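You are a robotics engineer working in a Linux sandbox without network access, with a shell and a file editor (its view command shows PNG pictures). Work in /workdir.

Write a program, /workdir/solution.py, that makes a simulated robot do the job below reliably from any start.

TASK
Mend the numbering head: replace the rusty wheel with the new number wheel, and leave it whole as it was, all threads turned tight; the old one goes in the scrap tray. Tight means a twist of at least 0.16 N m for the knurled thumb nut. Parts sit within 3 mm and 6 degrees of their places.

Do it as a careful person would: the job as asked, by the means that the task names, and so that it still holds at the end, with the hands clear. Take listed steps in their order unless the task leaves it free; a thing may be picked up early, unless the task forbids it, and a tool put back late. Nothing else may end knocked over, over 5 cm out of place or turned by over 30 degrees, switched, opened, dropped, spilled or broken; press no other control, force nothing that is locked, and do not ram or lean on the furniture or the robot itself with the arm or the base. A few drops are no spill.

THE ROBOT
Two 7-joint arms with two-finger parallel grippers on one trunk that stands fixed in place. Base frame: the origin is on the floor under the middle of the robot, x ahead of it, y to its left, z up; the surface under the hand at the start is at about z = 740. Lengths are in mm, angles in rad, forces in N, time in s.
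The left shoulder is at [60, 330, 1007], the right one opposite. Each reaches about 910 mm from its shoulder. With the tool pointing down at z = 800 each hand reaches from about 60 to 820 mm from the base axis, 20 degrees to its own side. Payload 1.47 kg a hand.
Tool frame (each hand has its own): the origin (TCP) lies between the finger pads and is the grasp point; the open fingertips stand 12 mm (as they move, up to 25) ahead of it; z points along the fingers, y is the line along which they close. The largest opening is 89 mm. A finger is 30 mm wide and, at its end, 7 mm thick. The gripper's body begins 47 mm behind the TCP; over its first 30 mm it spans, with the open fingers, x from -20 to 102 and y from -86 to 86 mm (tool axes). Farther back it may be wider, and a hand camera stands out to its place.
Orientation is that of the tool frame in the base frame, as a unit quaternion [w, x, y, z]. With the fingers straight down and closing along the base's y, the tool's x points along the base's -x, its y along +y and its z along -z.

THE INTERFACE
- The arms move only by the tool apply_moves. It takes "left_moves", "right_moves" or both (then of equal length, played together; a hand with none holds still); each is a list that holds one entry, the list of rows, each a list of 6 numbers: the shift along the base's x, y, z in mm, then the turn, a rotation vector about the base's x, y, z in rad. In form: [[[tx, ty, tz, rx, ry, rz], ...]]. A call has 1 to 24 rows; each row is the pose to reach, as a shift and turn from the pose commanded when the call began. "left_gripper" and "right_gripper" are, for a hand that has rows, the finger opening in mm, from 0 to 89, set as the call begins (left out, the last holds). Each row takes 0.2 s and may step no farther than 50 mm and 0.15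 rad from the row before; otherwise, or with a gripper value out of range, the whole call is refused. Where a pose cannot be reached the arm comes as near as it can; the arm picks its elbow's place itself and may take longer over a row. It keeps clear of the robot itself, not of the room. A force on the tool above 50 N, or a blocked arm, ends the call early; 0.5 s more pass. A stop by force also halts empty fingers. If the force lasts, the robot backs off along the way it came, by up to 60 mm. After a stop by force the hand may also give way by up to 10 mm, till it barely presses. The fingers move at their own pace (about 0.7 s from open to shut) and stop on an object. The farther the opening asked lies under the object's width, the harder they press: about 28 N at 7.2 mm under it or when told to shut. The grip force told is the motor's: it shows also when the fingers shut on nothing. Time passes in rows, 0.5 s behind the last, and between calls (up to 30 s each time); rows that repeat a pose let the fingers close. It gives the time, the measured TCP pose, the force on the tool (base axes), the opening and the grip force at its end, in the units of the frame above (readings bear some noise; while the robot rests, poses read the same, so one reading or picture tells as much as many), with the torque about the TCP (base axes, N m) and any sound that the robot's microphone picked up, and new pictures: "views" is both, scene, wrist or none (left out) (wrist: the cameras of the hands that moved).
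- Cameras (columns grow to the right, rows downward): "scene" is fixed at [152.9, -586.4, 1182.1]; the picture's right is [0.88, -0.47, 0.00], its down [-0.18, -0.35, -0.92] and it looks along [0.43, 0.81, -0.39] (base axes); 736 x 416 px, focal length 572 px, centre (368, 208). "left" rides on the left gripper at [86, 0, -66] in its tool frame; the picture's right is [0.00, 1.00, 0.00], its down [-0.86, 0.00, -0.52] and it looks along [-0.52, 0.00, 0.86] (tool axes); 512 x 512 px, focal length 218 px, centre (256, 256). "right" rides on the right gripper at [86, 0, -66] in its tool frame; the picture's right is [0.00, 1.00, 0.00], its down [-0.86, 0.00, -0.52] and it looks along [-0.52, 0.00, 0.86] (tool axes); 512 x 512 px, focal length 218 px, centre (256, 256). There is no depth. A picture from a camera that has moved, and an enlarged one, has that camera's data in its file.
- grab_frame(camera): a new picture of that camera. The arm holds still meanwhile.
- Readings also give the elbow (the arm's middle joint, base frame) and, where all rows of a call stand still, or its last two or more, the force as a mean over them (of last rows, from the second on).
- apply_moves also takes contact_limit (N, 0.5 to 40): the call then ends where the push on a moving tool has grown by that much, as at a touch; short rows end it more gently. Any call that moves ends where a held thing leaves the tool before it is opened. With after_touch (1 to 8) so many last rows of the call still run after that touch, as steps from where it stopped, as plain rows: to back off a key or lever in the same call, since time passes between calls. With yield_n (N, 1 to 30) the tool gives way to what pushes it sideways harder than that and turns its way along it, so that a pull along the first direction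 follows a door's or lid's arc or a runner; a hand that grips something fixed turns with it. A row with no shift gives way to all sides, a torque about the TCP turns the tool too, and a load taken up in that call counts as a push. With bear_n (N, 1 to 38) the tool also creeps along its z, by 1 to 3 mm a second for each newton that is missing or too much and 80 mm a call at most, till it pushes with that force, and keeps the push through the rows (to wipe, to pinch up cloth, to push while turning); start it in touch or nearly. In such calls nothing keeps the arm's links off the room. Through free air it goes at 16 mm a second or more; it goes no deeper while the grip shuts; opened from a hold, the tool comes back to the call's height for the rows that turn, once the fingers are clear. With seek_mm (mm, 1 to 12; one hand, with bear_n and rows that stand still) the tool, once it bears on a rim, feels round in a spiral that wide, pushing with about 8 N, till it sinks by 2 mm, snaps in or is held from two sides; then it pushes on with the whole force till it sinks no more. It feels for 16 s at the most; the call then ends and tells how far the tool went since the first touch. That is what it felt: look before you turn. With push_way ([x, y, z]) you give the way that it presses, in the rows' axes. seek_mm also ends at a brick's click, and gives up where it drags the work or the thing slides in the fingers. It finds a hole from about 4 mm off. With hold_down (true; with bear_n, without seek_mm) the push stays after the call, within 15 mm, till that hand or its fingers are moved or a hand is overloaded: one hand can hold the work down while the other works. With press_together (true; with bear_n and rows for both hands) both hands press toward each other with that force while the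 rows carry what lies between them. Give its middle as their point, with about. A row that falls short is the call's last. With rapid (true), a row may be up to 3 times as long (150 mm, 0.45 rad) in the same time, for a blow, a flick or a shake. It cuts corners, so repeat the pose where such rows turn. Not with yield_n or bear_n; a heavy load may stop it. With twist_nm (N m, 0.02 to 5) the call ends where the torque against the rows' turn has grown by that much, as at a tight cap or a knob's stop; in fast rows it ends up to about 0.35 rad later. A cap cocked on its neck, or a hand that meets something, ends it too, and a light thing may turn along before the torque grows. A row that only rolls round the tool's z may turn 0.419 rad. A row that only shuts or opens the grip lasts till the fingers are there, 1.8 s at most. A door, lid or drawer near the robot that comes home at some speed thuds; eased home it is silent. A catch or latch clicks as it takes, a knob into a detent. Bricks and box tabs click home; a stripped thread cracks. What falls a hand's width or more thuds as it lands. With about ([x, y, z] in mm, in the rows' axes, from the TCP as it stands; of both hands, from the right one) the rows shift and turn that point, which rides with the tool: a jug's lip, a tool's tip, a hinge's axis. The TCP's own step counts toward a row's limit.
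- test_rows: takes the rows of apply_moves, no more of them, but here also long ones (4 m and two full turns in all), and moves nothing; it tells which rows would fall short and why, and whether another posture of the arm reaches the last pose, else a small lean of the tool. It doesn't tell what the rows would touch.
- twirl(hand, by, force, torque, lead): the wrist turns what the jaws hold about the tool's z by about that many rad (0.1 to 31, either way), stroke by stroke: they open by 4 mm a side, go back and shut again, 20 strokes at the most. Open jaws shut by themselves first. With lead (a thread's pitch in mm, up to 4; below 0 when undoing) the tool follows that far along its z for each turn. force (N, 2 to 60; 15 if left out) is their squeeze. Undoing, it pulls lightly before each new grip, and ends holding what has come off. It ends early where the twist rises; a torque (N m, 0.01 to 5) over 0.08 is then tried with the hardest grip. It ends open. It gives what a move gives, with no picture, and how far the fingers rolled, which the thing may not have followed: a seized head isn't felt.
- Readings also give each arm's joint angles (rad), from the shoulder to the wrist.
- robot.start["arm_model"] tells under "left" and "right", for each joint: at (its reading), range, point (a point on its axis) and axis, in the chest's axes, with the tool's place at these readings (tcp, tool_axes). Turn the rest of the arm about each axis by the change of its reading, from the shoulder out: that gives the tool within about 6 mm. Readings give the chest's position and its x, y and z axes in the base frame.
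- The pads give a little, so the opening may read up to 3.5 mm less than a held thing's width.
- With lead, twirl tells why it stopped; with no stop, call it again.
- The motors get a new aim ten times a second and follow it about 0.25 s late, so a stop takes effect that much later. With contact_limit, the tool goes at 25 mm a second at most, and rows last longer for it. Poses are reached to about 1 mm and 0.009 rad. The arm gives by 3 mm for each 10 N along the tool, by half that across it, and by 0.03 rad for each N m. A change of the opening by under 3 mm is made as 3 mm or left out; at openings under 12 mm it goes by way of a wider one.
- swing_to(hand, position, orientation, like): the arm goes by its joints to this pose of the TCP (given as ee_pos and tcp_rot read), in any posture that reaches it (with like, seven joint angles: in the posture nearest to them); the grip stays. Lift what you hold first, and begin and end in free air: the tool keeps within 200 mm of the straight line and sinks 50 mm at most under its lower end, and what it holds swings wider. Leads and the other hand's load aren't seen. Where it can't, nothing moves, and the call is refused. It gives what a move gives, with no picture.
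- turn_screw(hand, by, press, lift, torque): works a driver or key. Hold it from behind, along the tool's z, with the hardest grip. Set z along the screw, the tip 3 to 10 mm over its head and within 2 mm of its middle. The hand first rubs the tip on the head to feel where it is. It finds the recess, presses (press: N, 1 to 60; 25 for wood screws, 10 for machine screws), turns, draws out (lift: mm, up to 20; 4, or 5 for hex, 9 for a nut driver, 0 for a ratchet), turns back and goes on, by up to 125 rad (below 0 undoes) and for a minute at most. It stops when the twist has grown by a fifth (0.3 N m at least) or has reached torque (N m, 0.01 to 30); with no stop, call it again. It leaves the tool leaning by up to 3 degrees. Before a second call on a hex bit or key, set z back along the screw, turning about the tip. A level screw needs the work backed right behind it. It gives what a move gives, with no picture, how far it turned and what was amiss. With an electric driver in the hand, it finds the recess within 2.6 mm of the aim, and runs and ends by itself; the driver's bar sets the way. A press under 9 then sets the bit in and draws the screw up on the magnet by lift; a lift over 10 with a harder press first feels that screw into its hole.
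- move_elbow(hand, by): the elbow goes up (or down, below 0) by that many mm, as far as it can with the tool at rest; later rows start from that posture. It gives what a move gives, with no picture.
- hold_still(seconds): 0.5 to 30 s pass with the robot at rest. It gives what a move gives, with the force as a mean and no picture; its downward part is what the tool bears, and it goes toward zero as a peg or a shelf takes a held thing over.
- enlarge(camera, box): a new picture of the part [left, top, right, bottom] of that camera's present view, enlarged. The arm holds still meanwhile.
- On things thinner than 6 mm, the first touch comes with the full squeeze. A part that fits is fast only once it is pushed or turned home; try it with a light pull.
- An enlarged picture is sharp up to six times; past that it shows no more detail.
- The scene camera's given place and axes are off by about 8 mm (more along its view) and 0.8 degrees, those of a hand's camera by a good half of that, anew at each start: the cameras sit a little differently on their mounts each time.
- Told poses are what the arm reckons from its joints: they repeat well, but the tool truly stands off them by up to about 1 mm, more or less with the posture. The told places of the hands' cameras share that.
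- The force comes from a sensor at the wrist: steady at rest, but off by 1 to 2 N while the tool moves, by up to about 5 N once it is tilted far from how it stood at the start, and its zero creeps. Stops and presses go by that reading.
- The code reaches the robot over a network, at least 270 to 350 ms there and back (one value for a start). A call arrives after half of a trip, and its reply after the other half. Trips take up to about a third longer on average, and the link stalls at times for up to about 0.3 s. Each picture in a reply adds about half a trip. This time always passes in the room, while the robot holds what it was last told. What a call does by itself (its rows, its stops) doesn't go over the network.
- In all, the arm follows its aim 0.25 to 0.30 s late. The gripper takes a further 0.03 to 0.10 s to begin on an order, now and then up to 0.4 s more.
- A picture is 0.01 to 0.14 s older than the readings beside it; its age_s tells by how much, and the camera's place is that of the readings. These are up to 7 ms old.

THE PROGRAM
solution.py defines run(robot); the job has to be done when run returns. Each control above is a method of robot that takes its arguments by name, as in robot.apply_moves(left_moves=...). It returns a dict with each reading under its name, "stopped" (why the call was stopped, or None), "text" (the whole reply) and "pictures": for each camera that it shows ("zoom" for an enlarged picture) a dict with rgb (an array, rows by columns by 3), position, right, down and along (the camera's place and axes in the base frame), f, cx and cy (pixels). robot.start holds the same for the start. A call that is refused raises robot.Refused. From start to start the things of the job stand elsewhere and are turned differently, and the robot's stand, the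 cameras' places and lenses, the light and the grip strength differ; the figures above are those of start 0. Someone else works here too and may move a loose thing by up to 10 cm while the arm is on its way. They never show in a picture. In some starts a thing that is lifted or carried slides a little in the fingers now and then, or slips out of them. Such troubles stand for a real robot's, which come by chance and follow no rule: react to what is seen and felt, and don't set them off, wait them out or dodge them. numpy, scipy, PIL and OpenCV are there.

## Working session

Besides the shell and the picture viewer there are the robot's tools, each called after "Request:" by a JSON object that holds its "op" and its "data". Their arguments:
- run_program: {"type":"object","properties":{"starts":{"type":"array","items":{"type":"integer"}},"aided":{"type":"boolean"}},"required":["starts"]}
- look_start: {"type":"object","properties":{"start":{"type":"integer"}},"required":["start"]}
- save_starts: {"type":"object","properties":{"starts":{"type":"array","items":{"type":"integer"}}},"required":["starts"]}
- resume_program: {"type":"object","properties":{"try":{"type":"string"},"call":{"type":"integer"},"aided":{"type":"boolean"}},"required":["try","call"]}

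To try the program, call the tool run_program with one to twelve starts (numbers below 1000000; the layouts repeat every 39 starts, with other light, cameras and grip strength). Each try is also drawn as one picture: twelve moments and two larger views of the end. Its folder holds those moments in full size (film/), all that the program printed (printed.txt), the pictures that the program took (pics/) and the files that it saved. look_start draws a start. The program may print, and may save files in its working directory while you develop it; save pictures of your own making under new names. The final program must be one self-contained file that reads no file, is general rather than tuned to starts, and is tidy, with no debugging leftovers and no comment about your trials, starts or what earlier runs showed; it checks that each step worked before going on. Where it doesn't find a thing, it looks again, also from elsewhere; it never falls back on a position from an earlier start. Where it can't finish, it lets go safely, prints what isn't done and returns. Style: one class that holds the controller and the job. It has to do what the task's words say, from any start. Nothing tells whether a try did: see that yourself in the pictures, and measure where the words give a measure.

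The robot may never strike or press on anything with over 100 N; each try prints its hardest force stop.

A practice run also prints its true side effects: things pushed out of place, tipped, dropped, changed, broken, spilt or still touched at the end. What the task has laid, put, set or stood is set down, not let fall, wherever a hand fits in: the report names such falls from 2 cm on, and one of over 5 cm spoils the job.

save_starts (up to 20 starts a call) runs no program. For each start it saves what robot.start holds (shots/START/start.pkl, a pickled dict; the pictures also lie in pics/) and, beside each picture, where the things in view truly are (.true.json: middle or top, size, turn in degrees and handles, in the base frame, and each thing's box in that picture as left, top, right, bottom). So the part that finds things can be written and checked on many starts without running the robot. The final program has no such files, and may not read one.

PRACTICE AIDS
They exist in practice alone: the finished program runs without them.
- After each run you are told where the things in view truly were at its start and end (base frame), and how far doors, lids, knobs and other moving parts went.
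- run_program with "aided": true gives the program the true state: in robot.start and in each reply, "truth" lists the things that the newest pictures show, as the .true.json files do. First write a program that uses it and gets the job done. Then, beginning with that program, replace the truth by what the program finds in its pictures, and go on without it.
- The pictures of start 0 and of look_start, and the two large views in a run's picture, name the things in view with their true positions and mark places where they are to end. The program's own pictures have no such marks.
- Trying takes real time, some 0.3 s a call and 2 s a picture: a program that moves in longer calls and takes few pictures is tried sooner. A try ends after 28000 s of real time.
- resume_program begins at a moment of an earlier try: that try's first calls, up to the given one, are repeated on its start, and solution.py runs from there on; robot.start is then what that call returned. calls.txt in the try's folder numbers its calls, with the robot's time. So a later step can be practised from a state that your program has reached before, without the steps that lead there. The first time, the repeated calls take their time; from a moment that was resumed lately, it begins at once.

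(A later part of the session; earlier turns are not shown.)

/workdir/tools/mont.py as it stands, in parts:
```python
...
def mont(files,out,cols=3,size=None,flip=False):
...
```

View /workdir/view/a.png

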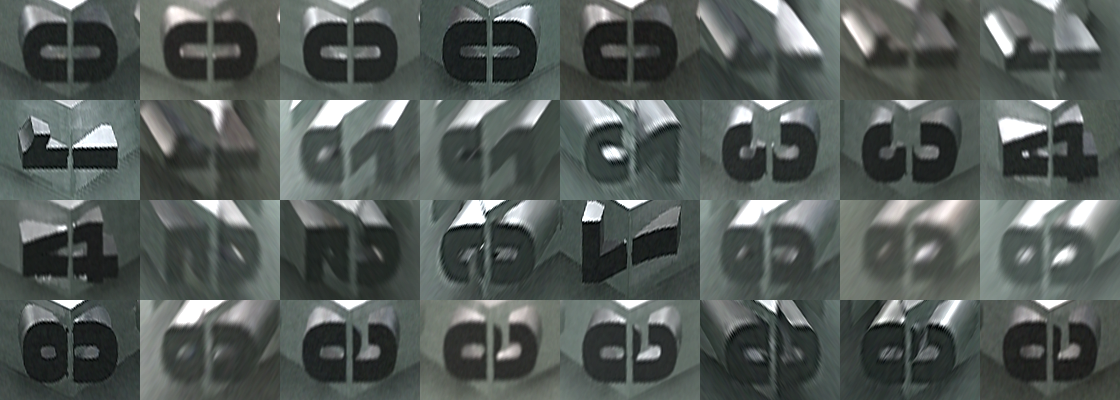

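```bash
cd /workdir && ls -la . tools data view runs shots | head -150
```

```text
.:
total 52
drwxr-xr-x  9 agent agent  4096 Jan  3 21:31 .
drwxr-xr-x 22 root  root   4096 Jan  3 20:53 ..
drwxr-xr-x  2 agent agent  4096 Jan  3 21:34 data
drwxr-xr-x  2 agent agent  4096 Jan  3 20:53 pics
drwxr-xr-x 14 agent agent  4096 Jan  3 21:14 runs
drwxr-xr-x 41 agent agent  4096 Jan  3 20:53 shots
-rw-r--r--  1 agent agent 10019 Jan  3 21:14 solution.py
drwxr-xr-x  3 agent agent  4096 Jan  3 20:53 start0
drwxr-xr-x  2 agent agent  4096 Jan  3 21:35 tools
drwxr-xr-x  2 agent agent  4096 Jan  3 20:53 view

data:
total 143140
drwxr-xr-x 2 agent agent     4096 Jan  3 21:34 .
drwxr-xr-x 9 agent agent     4096 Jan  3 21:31 ..
-rw-r--r-- 1 agent agent 29310551 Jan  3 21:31 008_start0.pkl
-rw-r--r-- 1 agent agent 29309523 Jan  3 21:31 008_start11.pkl
-rw-r--r-- 1 agent agent 29310855 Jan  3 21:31 008_start28.pkl
-rw-r--r-- 1 agent agent 29309961 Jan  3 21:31 008_start3.pkl
-rw-r--r-- 1 agent agent 29309934 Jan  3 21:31 008_start6.pkl
-rw-r--r-- 1 agent agent      698 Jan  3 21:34 cal.pkl
-rw-r--r-- 1 agent agent     1353 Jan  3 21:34 d.pkl
-rw-r--r-- 1 agent agent      908 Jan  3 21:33 init.pkl

runs:
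total 56
drwxr-xr-x 14 agent agent 4096 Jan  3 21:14 .
drwxr-xr-x  9 agent agent 4096 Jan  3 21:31 ..
drwxr-xr-x  2 agent agent 4096 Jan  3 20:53 003_start0
drwxr-xr-x  2 agent agent 4096 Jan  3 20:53 004_start0
drwxr-xr-x  2 agent agent 4096 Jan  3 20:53 005_start0
drwxr-xr-x  2 agent agent 4096 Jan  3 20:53 006_start0
drwxr-xr-x  2 agent agent 4096 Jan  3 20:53 006_start39
drwxr-xr-x  2 agent agent 4096 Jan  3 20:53 006_start78
drwxr-xr-x  4 agent agent 4096 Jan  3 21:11 007_start11
drwxr-xr-x  4 agent agent 4096 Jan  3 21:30 008_start0
drwxr-xr-x  4 agent agent 4096 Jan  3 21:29 008_start11
drwxr-xr-x  4 agent agent 4096 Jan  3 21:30 008_start28
drwxr-xr-x  4 agent agent 4096 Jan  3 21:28 008_start3
drwxr-xr-x  4 agent agent 4096 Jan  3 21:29 008_start6

shots:
total 164
drwxr-xr-x 41 agent agent 4096 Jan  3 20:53 .
drwxr-xr-x  9 agent agent 4096 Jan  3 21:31 ..
drwxr-xr-x  3 agent agent 4096 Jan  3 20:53 0
drwxr-xr-x  3 agent agent 4096 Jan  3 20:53 1
drwxr-xr-x  3 agent agent 4096 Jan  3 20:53 10
drwxr-xr-x  3 agent agent 4096 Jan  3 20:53 11
drwxr-xr-x  3 agent agent 4096 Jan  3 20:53 12
drwxr-xr-x  3 agent agent 4096 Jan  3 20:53 13
drwxr-xr-x  3 agent agent 4096 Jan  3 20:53 14
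drwxr-xr-x  3 agent agent 4096 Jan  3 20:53 15
drwxr-xr-x  3 agent agent 4096 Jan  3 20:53 16
drwxr-xr-x  3 agent agent 4096 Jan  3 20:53 17
drwxr-xr-x  3 agent agent 4096 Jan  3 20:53 18
drwxr-xr-x  3 agent agent 4096 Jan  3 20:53 19
drwxr-xr-x  3 agent agent 4096 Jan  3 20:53 2
drwxr-xr-x  3 agent agent 4096 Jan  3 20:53 20
drwxr-xr-x  3 agent agent 4096 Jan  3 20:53 21
drwxr-xr-x  3 agent agent 4096 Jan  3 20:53 22
drwxr-xr-x  3 agent agent 4096 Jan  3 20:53 23
drwxr-xr-x  3 agent agent 4096 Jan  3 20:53 24
drwxr-xr-x  3 agent agent 4096 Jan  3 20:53 25
drwxr-xr-x  3 agent agent 4096 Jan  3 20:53 26
drwxr-xr-x  3 agent agent 4096 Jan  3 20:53 27
drwxr-xr-x  3 agent agent 4096 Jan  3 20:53 28
drwxr-xr-x  3 agent agent 4096 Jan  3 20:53 29
drwxr-xr-x  3 agent agent 4096 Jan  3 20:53 3
drwxr-xr-x  3 agent agent 4096 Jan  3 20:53 30
drwxr-xr-x  3 agent agent 4096 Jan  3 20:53 31
drwxr-xr-x  3 agent agent 4096 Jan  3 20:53 32
drwxr-xr-x  3 agent agent 4096 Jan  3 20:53 33
drwxr-xr-x  3 agent agent 4096 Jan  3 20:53 34
drwxr-xr-x  3 agent agent 4096 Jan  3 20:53 35
drwxr-xr-x  3 agent agent 4096 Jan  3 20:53 36
drwxr-xr-x  3 agent agent 4096 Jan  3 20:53 37
drwxr-xr-x  3 agent agent 4096 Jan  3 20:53 38
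drwxr-xr-x  3 agent agent 4096 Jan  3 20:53 4
drwxr-xr-x  3 agent agent 4096 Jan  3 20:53 5
drwxr-xr-x  3 agent agent 4096 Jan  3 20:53 6
drwxr-xr-x  3 agent agent 4096 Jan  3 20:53 7
drwxr-xr-x  3 agent agent 4096 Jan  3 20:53 8
drwxr-xr-x  3 agent agent 4096 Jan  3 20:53 9

tools:
total 56
drwxr-xr-x 2 agent agent  4096 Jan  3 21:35 .
drwxr-xr-x 9 agent agent  4096 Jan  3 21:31 ..
-rw-r--r-- 1 agent agent 10019 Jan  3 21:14 aided1.py
-rw-r--r-- 1 agent agent  2584 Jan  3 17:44 base.py
-rw-r--r-- 1 agent agent  5134 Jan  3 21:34 geo.py
-rw-r--r-- 1 agent agent  2106 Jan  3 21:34 geo2.py
-rw-r--r-- 1 agent agent  2409 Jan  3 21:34 geo3.py
-rw-r--r-- 1 agent agent  2289 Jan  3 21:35 geo4.py
-rw-r--r-- 1 agent agent   649 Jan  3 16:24 mont.py
-rw-r--r-- 1 agent agent   209 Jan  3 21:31 sh.sh
-rw-r--r-- 1 agent agent   774 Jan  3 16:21 truth.py

view:
total 44012
drwxr-xr-x 2 agent agent    4096 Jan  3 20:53 .
drwxr-xr-x 9 agent agent    4096 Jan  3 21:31 ..
-rw-r--r-- 1 agent agent  469135 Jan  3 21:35 a.png
-rw-r--r-- 1 agent agent 2528581 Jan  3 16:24 b.png
-rw-r--r-- 1 agent agent 3749188 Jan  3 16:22 h0.png
-rw-r--r-- 1 agent agent 3737210 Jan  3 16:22 h12.png
-rw-r--r-- 1 agent agent 4019062 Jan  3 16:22 h18.png
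-rw-r--r-- 1 agent agent 3727078 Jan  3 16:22 h24.png
-rw-r--r-- 1 agent agent 3871764 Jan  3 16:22 h30.png
-rw-r--r-- 1 agent agent 1876549 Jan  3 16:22 h36.png
-rw-r--r-- 1 agent agent 4026868 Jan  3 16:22 h6.png
-rw-r--r-- 1 agent agent 4009240 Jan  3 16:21 sc0.png
-rw-r--r-- 1 agent agent 4080786 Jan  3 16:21 sc18.png
-rw-r--r-- 1 agent agent 3616156 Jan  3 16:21 sc27.png
-rw-r--r-- 1 agent agent 1310816 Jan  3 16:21 sc36.png
-rw-r--r-- 1 agent agent 4004120 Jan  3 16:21 sc9.png
```

```bash
cd /workdir && cat tools/aided1.py && cat tools/geo.py && cat tools/truth.py tools/mont.py
```

```text
import numpy as np, pickle, math, time
T0=time.time()
from scipy.spatial.transform import Rotation as Rot
def qrot(q): return Rot.from_quat([q[1],q[2],q[3],q[0]])
def down(yaw):
    return Rot.from_euler('z',yaw)*Rot.from_quat([0,1,0,0])
class B:
    def __init__(s,robot):
        s.r=robot; s.last=robot.start; s.n=0
        s.cmd={h:(np.array(s.last[h+'_ee_pos']),qrot(s.last[h+'_tcp_rot'])) for h in('left','right')}
    def pos(s,h): return np.array(s.last[h+'_ee_pos'])
    def rot(s,h): return qrot(s.last[h+'_tcp_rot'])
    def sync(s,h): s.cmd[h]=(s.pos(h),s.rot(h))
    def go(s,h,p=None,R=None,step=45,astep=.14,grip=None,hold=0,**kw):
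        p0,R0=s.cmd[h]
        p=p0 if p is None else np.array(p,float); R=R0 if R is None else R
        d=p-p0; rv=(R*R0.inv()).as_rotvec()
        n=max(1,int(math.ceil(max(np.linalg.norm(d)/step,np.linalg.norm(rv)/astep))))
        done=0
        while done<n:
            m=min(24-hold,n-done)
            rows=[list(d*(i+1)/n)+list(rv*(i+1)/n) for i in range(m)]
            done+=m
            if done==n: rows+= [rows[-1]]*hold
            a={h+'_moves':[rows]}
            if grip is not None: a[h+'_gripper']=grip
            s.last=s.r.apply_moves(**a,**kw)
            if s.last['stopped']: 
                s.sync(h); return s.last
        s.cmd[h]=(p,R)
        return s.last
    def save(s,name,r):
        pickle.dump(r,open(name+'.pkl','wb'))
    def truth(s,name,r=None):
        return [t for t in (r or s.r.start)['truth'] if t['name']==name]
    def show(s,h,tag='',r=None):
        r=r or s.last
        known=('clock','left_','right_','chest','left j','right j')
        extra=[l for l in r['text'].split('\n') if not l.startswith(known)]
        R=qrot(r[h+'_tcp_rot']); e=(R*down(0).inv()).as_rotvec()
        print(f"[{time.time()-T0:.0f}] {r["clock"]:.1f} {tag}: p",r[h+'_ee_pos'],'rv',np.degrees(e).round(1),'F',r[h+'_contact_force'],'M',r[h+'_moment'],'open',r[h+'_opening'],'grip',r[h+'_finger_force'],[x[:170] for x in extra])
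    def tr(s,h,*names):
        r=s.r.grab_frame(camera=h)
        print('   truth',[(t['name'],t['centre'],t['yaw'],t['tilt']) for t in r['truth'] if 'centre' in t and any(n in t['name'] for n in names)])
        return r
    def zoom(s,h,p,rad):
        r=s.r.grab_frame(camera=h); c=r['pictures'][h]
        d=np.array(p)-c['position']; z=d@c['along']; u=c['cx']+c['f']*(d@c['right'])/z; v=c['cy']+c['f']*(d@c['down'])/z; w=c['f']*rad/z
        return s.r.enlarge(camera=h,box=[int(max(0,u-w)),int(max(0,v-w)),int(min(c['rgb'].shape[1],u+w)),int(min(c['rgb'].shape[0],v+w))])
SH={'left':np.array([60,330,0.]),'right':np.array([60,-330,0.])}; SG={'left':1,'right':-1}
Z=lambda z:np.array([0,0,z*1.])
XY=lambda p:np.array([p[0],p[1],0.])
wrap=lambda a:(a+math.pi)%(2*math.pi)-math.pi
rad=math.radians
def run(robot):
    import builtins,sys
    b=B(robot); so=sys.stdout; sys.stdout=open('log.txt','w',buffering=1); data=[]
    try: job(robot,b,data)
    finally:
        sys.stdout=so
        pickle.dump(data,open('data.pkl','wb'))
def job(robot,b,data):
    mount={}
    for h in SH:
        c=robot.start['pictures'][h]; R=b.rot(h).as_matrix()
        mount[h]=(R.T@np.c_[c['right'],c['down'],c['along']],R.T@(c['position']-b.pos(h)))
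    data.append(dict(tag='start',r=robot.start))
    def az(h,p): d=p-SH[h]; return math.atan2(d[1],d[0])
    def dist(h,p): return np.linalg.norm(XY(p)-SH[h])
    def yawof(h): return (b.cmd[h][1]*down(0).inv()).as_euler('zyx')[0]
    def theta(h):
        t=az(h,b.pos(h))+SG[h]*(b.last[h+'_joint angles'][6]+math.pi); return t+wrap(yawof(h)-t)
    def mv(h,rows,grip=None,**kw):
        if grip is not None: kw[h+'_gripper']=grip
        b.last=robot.apply_moves(**{h+'_moves':[[list(map(float,r)) for r in rows]]},**kw)
        p,R=b.cmd[h]
        if b.last['stopped'] or 'out of reach' in b.last['text'] or 'bear_n' in kw:
            if 'contact_limit' in kw and 'out of reach' not in b.last['text']: b.cmd[h]=(XY(p)+Z(b.pos(h)[2]),R)
            else: b.sync(h); b.show(h,'SYNC')
        else: b.cmd[h]=(p+rows[-1][:3],Rot.from_rotvec(rows[-1][3:])*R)
        return b.last
    def go(h,p,yaw=None,exact=False,**kw):
        t0=theta(h); dt=0
        if yaw is not None:
            c=[yaw+2*math.pi*k for k in range(-3,4)]
            c=[t for t in c if abs(-math.pi+SG[h]*(t-az(h,p)))<math.pi+.2]
            dt=(yaw if exact else min(c,key=lambda t:abs(t-t0)))-t0
        d=p-b.cmd[h][0]; n=max(1,math.ceil(max(np.linalg.norm(d)/48,abs(dt)/.145)))
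        k=0
        while k<n:
            m=min(24,n-k); k+=m
            mv(h,[np.r_[d*i/n,0,0,dt*i/n] for i in range(1,m+1)],**kw)
        return b.last
    def look(h,tag,p=None,r=50):
        if p is None: res=robot.grab_frame(camera=h); pic=res['pictures'][h]
        else:
            R=b.rot(h).as_matrix(); q=(R@mount[h][0]).T@(p-b.pos(h)-R@mount[h][1])
            u,v=256+217.8*q[:2]/q[2]; w=min(250,217.8*r/q[2]); u=np.clip(u,w,512-w); v=np.clip(v,w,512-w)
            res=robot.enlarge(camera=h,box=[int(u-w),int(v-w),int(u+w),int(v+w)]); pic=res['pictures']['zoom']
        data.append(dict(tag=tag,hand=h,pic=pic,truth=res['truth'],pos=b.last[h+'_ee_pos'],quat=b.last[h+'_tcp_rot'],open=b.last[h+'_opening']))
        return res
    nut=np.array(b.truth('knurled thumb nut')[0]['centre']); hy=rad(b.truth('knurled thumb nut')[0]['yaw'])
    new=XY(b.truth('new number wheel')[0]['centre']); ny=rad(b.truth('new number wheel')[0]['yaw']); tray=XY(b.truth('scrap')[0]['top'])
    X=XY(nut); psi=hy+math.pi/2; ey=np.array([math.cos(psi),math.sin(psi),0])
    h=min(SH,key=lambda h:dist(h,X)+(0 if dist(h,new)<690 else 200)); o='left' if h=='right' else 'right'
    for k in SH:
        go(k,np.array([520,b.pos(k)[1],1080])); look(k,'survey')
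    go(o,np.array([330,SG[o]*430,1100.]))
    cand=[np.array([x,y,0.]) for x in range(410,650,20) for y in range(-600,600,20)]
    cand=[c for c in cand if 330<dist(h,c)<640 and np.linalg.norm(c-X)>150 and np.linalg.norm(c-tray)>140 and np.linalg.norm(c-new)>90]
    spots=[]
    for k in range(4):
        c=min(cand,key=lambda c:np.linalg.norm(c-X)); spots.append(c); cand=[q for q in cand if np.linalg.norm(q-c)>85]
    back=-(X-SH[h])/dist(h,X)
    go(h,X+back*20+Z(960),psi-SG[h]*0,grip=89); look(h,'cal',X+Z(790),100)
    for da in (130,65,0):
        go(h,X+back*(40 if da else 0)*(dist(h,X)>600)+Z(905),psi+SG[h]*rad(da)); look(h,'cal',X+Z(800),85)
    look(h,'head',X+ey*10+Z(835),45)
    n=13; a=0.4; rise=1.25*a/2/math.pi
    if dist(h,X)>580: n=5
    lo=az(h,X)+(.3 if h=='left' else -.3-n*a)
    go(h,X+Z(890),lo,exact=True,grip=40); go(h,X+Z(869.5))
    tot=0
    for k in range(25):
        mv(h,[np.zeros(6)]+[np.array([0,0,rise*i,0,0,a*i]) for i in range(1,n+1)],grip=0); b.show(h,f'stroke {k}'); tot+=n*a
        pull=2.5 if tot>33 else 0
        if pull:
            z=b.pos(h)[2]; mv(h,[np.array([0,0,pull,0,0,0])]*2); b.show(h,f'pull {tot}')
            if b.pos(h)[2]-z>1.5 and b.last[h+'_contact_force'][2]>-2.2: break
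        mv(h,[np.zeros(6),np.array([0,0,-pull,0,0,0])]+[np.array([0,0,-pull,0,0,-a*i]) for i in range(1,n+1)],grip=38)
    go(h,X+Z(905)); go(h,X+Z(905),psi); look(h,'held nut',X+Z(860),55)
    def park(k,z,yaw):
        go(h,spots[k]+Z(905),yaw); go(h,spots[k]+Z(z+5)); go(h,spots[k]+Z(z-4),contact_limit=5); b.show(h,'set')
        mv(h,[np.zeros(6)],grip=56); go(h,spots[k]+Z(905))
    park(0,768.5,psi)
    P=X+ey*15; yw=psi+SG[h]*rad(18)
    for k,p,z,yaw,name in ((1,P,857,psi,'plate'),(2,X,845.5,yw,'wheel'),(3,X,833.5,yw,'rusty')):
        go(h,p+Z(905),yaw,grip=56); go(h,p+Z(890)); look(h,'on '+name,X+ey*10+Z(815),60)
        go(h,p+Z(z)); mv(h,[np.zeros(6)],grip=0); b.show(h,name+' grip')
        go(h,p+Z(882),contact_limit=15); go(h,p+Z(905)); look(h,'held '+name,X+ey*5+Z(855),60)
        park(k,765.5,yaw)
    def pick(p,z,yaw,name):
        go(h,p+Z(905),yaw,grip=70); go(h,p+Z(830)); look(h,'far '+name,p+Z(746),60)
        go(h,p+Z(785)); look(h,'table '+name,p+Z(746),45 if name=='plate' else 32)
        go(h,p+Z(z),grip=56); mv(h,[np.zeros(6)],grip=0); b.show(h,name+' pick'); go(h,p+Z(905))
    def fit(p,z,yaw,name):
        go(h,p+Z(905),yaw); r=look(h,'held '+name,X+ey*5+Z(850),60); look(h,'stand',X+Z(800),85)
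        go(h,p+Z(882)); b.show(h,'hover'); b.tr(h,name)
        go(h,p+Z(z-3),contact_limit=7); b.show(h,name+' in')
        if name!='nut' and b.pos(h)[2]>z+2:
            mv(h,[np.zeros(6)]*4,bear_n=8,seek_mm=3)
            go(h,XY(b.cmd[h][0])+Z(z-3),contact_limit=10); b.show(h,name+' in2')
        b.tr(h,name,'stand')
        if name!='nut':
            mv(h,[np.zeros(6)],grip=56); go(h,p+Z(890)); look(h,'on '+name,X+ey*10+Z(815),60); go(h,p+Z(905))
    g=az(h,new)+SG[h]*.4; off=wrap((ny+rad(108)-g)*10)/10; g+=off
    pick(new,765.5,g,'new'); fit(X,833.5,yw,'new')
    pick(spots[2],765.5,yw,'wheel'); fit(X,845.5,yw,'wheel')
    pick(spots[1],765.5,psi,'plate'); fit(P,857.5,psi,'plate')
    pick(spots[0],768.5,psi,'nut')
    go(h,X+Z(905),lo+n*a,exact=True); fit(X,872,None,'nut')
    mv(h,[np.zeros(6)]*2+[np.array([0,0,0,0,0,-a*i]) for i in range(1,n+1)],bear_n=5,twist_nm=.12); b.tr(h,'nut','stand')
    z=b.pos(h)[2]; go(h,X+Z(z+2.5)); b.show(h,'pull'); go(h,X+Z(z))
    tot=n*a
    while tot+n*a<29:
        mv(h,[np.zeros(6)]+[np.array([0,0,0,0,0,a*i]) for i in range(1,n+1)],grip=38)
        mv(h,[np.zeros(6)]+[np.array([0,0,-rise*i,0,0,-a*i]) for i in range(1,n+1)],grip=0,twist_nm=.1); tot+=n*a; b.show(h,f'stroke {tot}')
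        if b.last['stopped']: break
    b.tr(h,'nut','stand')
    b.last=robot.twirl(hand=h,by=16,force=20,lead=1.25,torque=.22); b.sync(h); b.show(h,'twirl'); b.tr(h,'nut','stand','plate','wheel')
    go(h,b.cmd[h][0],theta(h)+.5,exact=True)
    mv(h,[np.zeros(6)],grip=0)
    for k in range(8):
        mv(h,[np.array([0,0,0,0,0,-.04])]*2); b.show(h,'twist'); b.tr(h,'nut','stand')
        if abs(b.last[h+'_moment'][2])>.4: break
    mv(h,[np.zeros(6)],grip=56); go(h,X+Z(905)); go(h,X+Z(905),psi); look(h,'end',X+ey*10+Z(815),60)
import numpy as np, cv2, math, pickle, sys
from scipy.spatial.transform import Rotation as Rot
from scipy.optimize import least_squares
sys.path.insert(0,'/workdir/tools')
from mont import mont
G=dict(bw=70,bd=55,by=7.5,bh=24,br=3,fw=24,f0=-26,f1=46,fh=32,fr=.8,pw=18,p0=-18,p1=48,pr=.5,h1=4.5,h2=3.5,pin=33,ph=8,
       wr=20,wh=9,wb=4.25,wt=12,nr=14,nb=4,nh=17)
def ring(r,z,n,cy=0):
    a=(np.arange(n)+.5)*2*np.pi/n
    return np.c_[r*np.cos(a),cy+r*np.sin(a),np.full(n,z),-np.sin(a),np.cos(a),np.zeros(n)]
def line(a,b,n,trim=.08):
    a,b=np.array(a,float),np.array(b,float); t=np.linspace(trim,1-trim,n)[:,None]
    return np.c_[a+(b-a)*t,np.tile((b-a)/np.linalg.norm(b-a),(n,1))]
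def block(eye,w,y0,y1,z0,z1,r,n,foot=True):
    c=np.array([[-w+r,y0+r,0],[w-r,y0+r,0],[w-r,y1-r,0],[-w+r,y1-r,0]]); out=[]
    for a,b in zip(c,np.roll(c,-1,0)):
        t=(b-a)/np.linalg.norm(b-a); o=np.array([t[1],-t[0],0])
        seen=(eye-a)@o>0
        if seen and not foot: continue
        z=np.array([0,0,z0+r if seen else z1-r])
        m=np.cross(t,eye-a-z); m*=np.sign(m@o)*r/np.linalg.norm(m)
        out.append(line(a+z+m,b+z+m,n))
    return np.vstack(out)
def hidden(S,eye,top):
    h=np.zeros(len(S),bool)
    for z in np.arange(32,top,6.):
        q=S[:,:3]+(eye-S[:,:3])*((z-S[:,2])/(eye[2]-S[:,2]))[:,None]
        h|=np.hypot(q[:,0],q[:,1])<23
        h|=(abs(q[:,0])<7)&(abs(q[:,1]-30)<9)
        if 90<z<102: h|=(abs(q[:,0])<20)&(abs(q[:,1]-15)<35)
    return h
def stand(eye,g): return np.vstack([block(eye,g['bw'],g['by']-g['bd'],g['by']+g['bd'],0,g['bh'],g['br'],24,False),block(eye,g['fw'],g['f0'],g['f1'],g['bh'],g['fh'],g['fr'],20)])
def plate(eye,g): return np.vstack([block(eye,g['pw'],g['p0'],g['p1'],0,g['ph'],g['pr'],20),ring(g['h1'],g['ph'],24),ring(g['h2'],g['ph'],20,g['pin'])])
def nut(eye,g): return np.vstack([ring(g['nr'],g['nh'],101),ring(g['nb'],g['nh'],40)])
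def wheel(eye,g):
    a=np.radians(np.arange(11)*36+18); c=np.c_[g['wr']*np.cos(a),g['wr']*np.sin(a),np.full(11,g['wh'])]
    return np.vstack([line(c[i],c[i+1],8,.15) for i in range(10)]+[ring(g['wb'],g['wt'],40)])
class View:
    def __init__(s,p):
        s.rgb=p['rgb']; s.R=Rot.from_matrix(np.c_[p['right'],p['down'],p['along']]).as_matrix(); s.C=np.array(p['position']); s.f=p['f']; s.c=np.array([p['cx'],p['cy']])-.5
        s.im=cv2.GaussianBlur(s.rgb.astype(np.float32),(0,0),1.); s.blue=np.dstack([s.im@np.float32([-.4,-.6,1])]*3)
    def eye(s,d): return s.C+s.R@d[:3]
    def proj(s,P,d):
        q=(P-s.eye(d))@(s.R@Rot.from_rotvec(d[3:6]).as_matrix()); x=q[:,:2]/q[:,2:]
        return s.c+s.f*x*(1+(d[6]+d[7]*(x*x).sum(1,keepdims=True) if len(d)>6 else 0))
def posem(x): return Rot.from_rotvec([x[3],x[4],0]).as_matrix()@Rot.from_rotvec([0,0,x[5]]).as_matrix()
def match(v,S,x,d,reach,blue=False):
    R=posem(x); P=S[:,:3]@R.T+x[:3]; uv=v.proj(P,d); t=v.proj(P+S[:,3:]@R.T*.1,d)-uv; t/=np.linalg.norm(t,axis=1)[:,None]; n=np.c_[t[:,1],-t[:,0]]
    o=np.arange(-reach-2,reach+3); pr=0
    for k in(-1.5,0,1.5):
        q=(uv[:,None]+k*t[:,None]+o[None,:,None]*n[:,None]).astype(np.float32); pr=pr+cv2.remap(v.blue if blue else v.im,q[...,0],q[...,1],cv2.INTER_LINEAR,borderMode=cv2.BORDER_REPLICATE)/3
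    g=np.linalg.norm(pr[:,2:]-pr[:,:-2],axis=2)/2; m=g[:,1:-1]; o=o[2:-2]
    sc=np.where((m>=g[:,2:])&(m>g[:,:-2]),np.sqrt(m)*np.exp(-.5*(o/reach*1.3)**2),0); k=sc.argmax(1); i=np.arange(len(k))
    a,b,c=g[i,k],g[i,k+1],g[i,k+2]; off=o[k]+np.clip(.5*(a-c)/np.minimum(a-2*b+c,-1e-6),-.5,.5)
    ok=(sc[i,k]>0)&(b>2.5)&(uv.min(1)>4)&(uv.max(1)<507)
    return uv+off[:,None]*n,n,ok
def draw(v,items,d,sc=2):
    im=cv2.resize(v.rgb,None,fx=sc,fy=sc,interpolation=cv2.INTER_CUBIC)
    for S,x in items:
        for u in v.proj(S[:,:3]@posem(x).T+x[:3],d): cv2.circle(im,tuple(((u+.5)*sc*8-4).astype(int)),10,(255,0,255),-1,cv2.LINE_AA,3)
    return im[::-1,::-1].copy()
def tp(d,name):
    t=[t for t in d['truth'] if t['name']==name]; return t
def head_items(eye,g,x,ex):
    xp=x+[0,0,92+ex[0],0,0,0]; xp[3:5]=posem(x)[:2,0]*ex[2]; xn=x+[0,0,100.5+ex[1],0,0,0]
    return [(stand(posem(x).T@(eye-x[:3]),g),x),(plate(posem(xp).T@(eye-xp[:3]),g)[:80],xp),(nut(eye,g),xn)]
if __name__=='__main__':
    runs=[0,3,6,11,28]; V=[];X=[];Dl=[]
    for s in runs:
        D=pickle.load(open(f'data/008_start{s}.pkl','rb')); V.append([View(D[i]['pic']) for i in (3,4,5,6,7)])
        t=tp(D[3],'rusty wheel')[0]; X.append(np.array([*t['centre'][:2],740,0,0,math.radians(t['yaw'])]))
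        # rough camera from the nut's blob
        obs=[]
        for v in V[-1]:
            im=v.im+5; m=((im[...,2]/im[...,1]<.55)&(im[...,0]/im[...,1]<1.55)).astype(np.uint8)
            n,l,st,ce=cv2.connectedComponentsWithStats(m); k=1+st[1:,4].argmax(); obs.append(st[k,:2]+st[k,2:4]/2)
        f=lambda d: np.r_[np.concatenate([v.proj(X[-1][None,:3]+[0,0,112],d)[0]-o for v,o in zip(V[-1],obs)])/3,d[:3]/4,d[3:]/.005]
        Dl.append(least_squares(f,np.zeros(6)).x); print(Dl[-1].round(3))
    pickle.dump((X,Dl),open('data/init.pkl','wb'))
    mont([draw(v,head_items(v.eye(Dl[2]),G,X[2],[0,0,0]),Dl[2]) for v in V[2][:3:2]],'view/a.png',2)
import json,glob,pickle
def truth(s):
    T={}
    for c in ['scene','left','right']:
        for t in json.load(open(f'/workdir/shots/{s}/pics/000_{c}.true.json'))['things']:
            k=(t['name'],tuple(t.get('centre',t.get('top'))))
            T[k]=t
    return list(T.values())
def start(s): return pickle.load(open(f'/workdir/shots/{s}/start.pkl','rb'))
if __name__=='__main__':
  for s in range(39):
    T=truth(s); st=start(s)
    print('---',s,st['left_ee_pos'],st['right_ee_pos'],st['chest position'],st['pictures']['scene']['position'],st['pictures']['scene']['f'],st['pictures']['left']['f'])
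    for t in sorted(T,key=lambda t:t['name']):
        if t['name'] in('scrap',):continue
        print('    ',t['name'],t['centre'],t['size'],t['yaw'],t.get('tilt'))
import sys
from PIL import Image
def mont(files,out,cols=3,size=None,flip=False):
    ims=[Image.open(f).convert('RGB') if isinstance(f,str) else Image.fromarray(f) for f in files]
    if flip: ims=[i.rotate(180) for i in ims]
    if size: ims=[i.resize((int(i.width*size/i.height),size),Image.LANCZOS) for i in ims]
    w=max(i.width for i in ims);h=max(i.height for i in ims)
    rows=(len(ims)+cols-1)//cols
    M=Image.new('RGB',(w*min(cols,len(ims)),h*rows))
    for k,i in enumerate(ims): M.paste(i,(w*(k%cols),h*(k//cols)))
    M.save(out)
if __name__=='__main__':
    mont(sys.argv[4:],sys.argv[1],int(sys.argv[2]),int(sys.argv[3]) or None)
```

View /workdir/view/a.png

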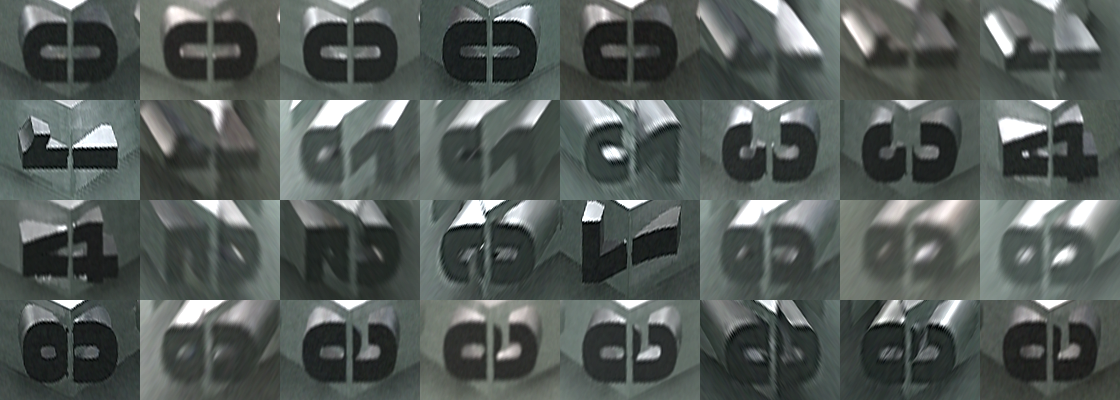

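```bash
cd /workdir && cat tools/geo3.py tools/geo4.py tools/geo2.py; python3 -c "
import pickle,sys
sys.path.insert(0,'tools')
from mont import mont
D=pickle.load(open('data/008_start6.pkl','rb'))
mont([d['pic']['rgb'] for d in D[1:13]],'view/b.png',4,flip=True)
mont([d['pic']['rgb'] for d in D[13:25]],'view/c.png',4,flip=True)
mont([d['pic']['rgb'] for d in D[25:]],'view/d.png',4,flip=True)
"
```

```text
from geo import *
np.set_printoptions(suppress=True,linewidth=200)
runs=[0,3,6,11,28]; X,_=pickle.load(open('data/init.pkl','rb')); V=[]; X=np.array(X)
for k,s in enumerate(runs):
    D=pickle.load(open(f'data/008_start{s}.pkl','rb')); V+=[(k,View(D[i]['pic'])) for i in (3,4,5,6,7)]
G.update(fw=26,f0=-26,f1=48,nr=14.3,nb=4.3,pz=-.2,nz=0,tilt=-.018,bh=24,br=5,fh=31,ff=0,kk=0)
names=['ff','kk','by','bh','br','fw','f0','f1','fh','p0','p1','pr','nr','nb','pz','tilt','bd','fr']
g=np.array([G[n] for n in names],float); d=pickle.load(open('data/d.pkl','rb'))[3::5]
fixed=sys.argv[1:]
def items(g,x,eye):
    gg=dict(G,**dict(zip(names,g))); e=posem(x).T@(eye-x[:3]); P=plate(e-[0,0,92],gg)[:80]; P[:,2]+=92+gg['pz']+gg['tilt']*P[:,1]; N=nut(e,gg); N[:,2]+=100.5
    return [(stand(e,gg),x),(P,x),(N,x)]
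for reach in (8,6,6,4,4,3,3,3,3):
    J=[];r=[];seg=[]
    for i,(k,v) in enumerate(V):
        eye=v.eye(d[k]); x=X[k]; it=items(g,x,eye); M=[match(v,S,x,np.r_[d[k],g[:2]],reach,j==0) for j,(S,x) in enumerate(it)]
        M[0][2][hidden(it[0][0],posem(x).T@(eye-x[:3]),118)]=False
        uv,n,ok=[np.concatenate([m[j] for m in M]) for j in range(3)]
        def res(p):
            P=np.vstack([S[:,:3]@posem(x).T+x[:3] for S,x in items(p[12:],p[6:12],eye)])
            return ((v.proj(P,np.r_[p[:6],p[12:14]])-uv)*n).sum(1)[ok]
        p=np.r_[d[k],x,g]; r0=res(p); Ji=np.array([(res(p+e*1e-5)-r0)/1e-5 for e in np.eye(len(p))]).T; Ji[:,8]=0
        for f in fixed: Ji[:,12+names.index(f)]=0
        Jf=np.zeros((len(r0),60+len(g))); Jf[:,12*k:12*k+12]=Ji[:,:12]; Jf[:,60:]=Ji[:,12:]; J.append(Jf); r.append(r0)
        nb=(len(it[0][0])-80)//24; rr=np.full(len(ok),np.nan); rr[ok]=r0
        seg.append([round(float(np.nanmedian(a)),1) if np.isfinite(a).sum()>3 else '-' for a in np.split(rr,np.cumsum([24]*nb+[20]*8+[101]))][::-1])
    J=np.vstack(J); r=np.concatenate(r); dx=np.zeros(J.shape[1])
    for _ in range(8):
        w=1/(1+((r+J@dx)/(reach/4))**2)**2; dx=-np.linalg.solve((J*w[:,None]).T@J+1e-3*np.eye(len(dx)),(J*w[:,None]).T@r)
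    q=dx[:60].reshape(-1,12); d+=q[:,:6]; X+=q[:,6:]; g+=dx[60:]
print(reach,np.median(abs(r+J@dx)).round(3),dict(zip(names,g.round(3).tolist())))
for k in range(5): print(runs[k],d[k,:3].round(2),np.degrees(d[k,3:]).round(2),X[k,:2].round(2),np.degrees(X[k,3:]).round(2))
if fixed:
  for s in seg[5:15]: print(s)
pickle.dump((X,d),open('data/cal.pkl','wb'))
from geo import *
np.set_printoptions(suppress=True,linewidth=200)
runs=[0,3,6,11,28]; X,d=pickle.load(open('data/cal.pkl','rb'))
G.update(nr=14.3,nb=4.29,pr=.55,p0=-18.05,p1=48.05,pw=18)
ims=[];pat=[]
def fit(v,dd,model,x,names,sig):
    g=np.array([G[n] for n in names],float); p=np.r_[x,g]; p0=p.copy()
    for reach in (14,10,8,6,4,3,3):
        eye=posem(p).T@(v.eye(dd)-p[:3]); S=lambda p: model(eye,dict(G,**dict(zip(names,p[6:]))))
        uv,n,ok=match(v,S(p),p,dd,reach)
        f=lambda q: np.r_[((v.proj(S(q)[:,:3]@posem(q).T+q[:3],dd)-uv)*n).sum(1)[ok]]
        r=f(p); J=np.array([(f(p+e*1e-5)-r)/1e-5 for e in np.eye(len(p))]).T; dx=0*p; L=np.diag(1/np.r_[sig,[5]*len(g)]**2)
        for _ in range(8):
            w=1/(1+((r+J@dx)/(reach/3))**2)**2; dx=-np.linalg.solve((J*w[:,None]).T@J+L,(J*w[:,None]).T@r+L@(p-p0))
        p=p+dx
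    return p,np.median(abs(r+J@dx)),S(p)
for name,model,names,tags in (('wheel',wheel,['wr','wh','wb'],(16,21)),('plate',plate,['h1','h2','pin','p0','p1','pw'],(26,)),('nut',nut,['nr','nb'],(31,))):
  for k,s in enumerate(runs):
    D=pickle.load(open(f'data/008_start{s}.pkl','rb'))
    for i in tags:
        v=View(D[i]['pic']); t=[t for t in D[i]['truth'] if name in t['name'] and np.hypot(*(np.array(t['centre'])-D[i]['pos'])[:2])<10]
        if not t: continue
        t=t[0]; x=np.array([*t['centre'][:2],740,0,0,math.radians(t['yaw'])])
        if name=='plate': x[:3]-=posem(x)[:,1]*15
        p,e,S=fit(v,d[k],model,x,names,[5,5,.001,.05,.05,.1]); print(name,s,i,(p-np.r_[x,0*p[6:]])[:3].round(2),np.degrees(p[3:6]-x[3:]).round(1),p[6:].round(2),round(e,2))
        if name=='wheel':
            e=posem(p).T@(v.eye(d[k])-p[:3])
            for dg in range(10):
                a=math.radians(-90+36*dg); o=np.array([math.cos(a),math.sin(a),0])
                if o@e/np.hypot(*e[:2])>.5:
                    U,W=np.meshgrid(np.linspace(-7,7,140),np.linspace(9.5,-.5,100)); P=o*21+U[...,None]*[-o[1],o[0],0]+W[...,None]*[0,0,1]
                    q=v.proj(P.reshape(-1,3)@posem(p).T+p[:3],d[k]).reshape(100,140,2).astype(np.float32); im=cv2.remap(v.rgb,q[...,0],q[...,1],cv2.INTER_CUBIC)
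                    pat.append((dg,np.clip(im*2.,0,255).astype(np.uint8)))
mont([p for _,p in sorted(pat,key=lambda a:a[0])],'view/a.png',8)
from geo import *
np.set_printoptions(suppress=True,linewidth=200)
from scipy.sparse import lil_matrix
runs=[0,3,6,11,28]; X,Dl=pickle.load(open('data/init.pkl','rb')); V=[]
for k,s in enumerate(runs):
    D=pickle.load(open(f'data/008_start{s}.pkl','rb')); V+=[(k,View(D[i]['pic'])) for i in (3,4,5,6,7)]
G.update(fw=26,f0=-26,f1=48,nr=14.3,nb=4.3,pz=0,nz=0,tilt=-.015,bh=24,ff=0)
names=['by','bh','br','fw','f0','f1','fh','p0','p1','pr','nr','nb','pz','tilt','bd']+[f'{a}{k}' for k in range(5) for a in ('ff','kk')]
g=np.array([G.get(n,0) for n in names],float); d=np.array([Dl[k] for k,_ in V])
def items(i,g,dd,eye):
    gg=dict(G,**dict(zip(names,g))); return head_items(eye,gg,X[V[i][0]],[gg['pz'],0,gg['tilt']])
for reach in (16,16,12,12,10,8,8,6,6,4,4,3,3,3):
    J=[];r=[];nv=len(V)
    for i,(k,v) in enumerate(V):
        eye=v.eye(d[i]); it=items(i,g,d[i],eye); M=[match(v,S,x,np.r_[d[i],g[15+2*k:17+2*k]],reach,j==0) for j,(S,x) in enumerate(it)]
        x=X[k]; M[0][2][hidden(it[0][0],posem(x).T@(eye-x[:3]),118)]=False
        uv,n,ok=[np.concatenate([m[j] for m in M]) for j in range(3)]
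        def res(p):
            P=np.vstack([S[:,:3]@posem(x).T+x[:3] for S,x in items(i,p[6:],None,eye)])
            return ((v.proj(P,np.r_[p[:6],p[21+2*k:23+2*k]])-uv)*n).sum(1)[ok]
        p=np.r_[d[i],g]; r0=res(p); Ji=np.array([(res(p+e*1e-5)-r0)/1e-5 for e in np.eye(len(p))]).T
        Jf=np.zeros((len(r0),6*nv+len(g))); Jf[:,6*i:6*i+6]=Ji[:,:6]; Jf[:,6*nv:]=Ji[:,6:]; J.append(Jf); r.append(r0)
    J=np.vstack(J); r=np.concatenate(r); dx=np.zeros(J.shape[1])
    for _ in range(8):
        w=1/(1+((r+J@dx)/(reach/5))**2)**2; dx=-np.linalg.solve((J*w[:,None]).T@J+1e-3*np.eye(len(dx)),(J*w[:,None]).T@r)
    d+=dx[:6*nv].reshape(-1,6); g+=dx[6*nv:]
print(reach,np.median(abs(r+J@dx)).round(3),dict(zip(names,g.round(3).tolist())))
for i,(k,v) in enumerate(V): print(runs[k],d[i,:3].round(2),np.degrees(d[i,3:]).round(2))
pickle.dump(d,open('data/d.pkl','wb'))

mont([draw(V[i][1],items(i,g,None,V[i][1].eye(d[i])),np.r_[d[i],g[15+2*V[i][0]:17+2*V[i][0]]]) for i in (1,16)],'view/a.png',2)
```

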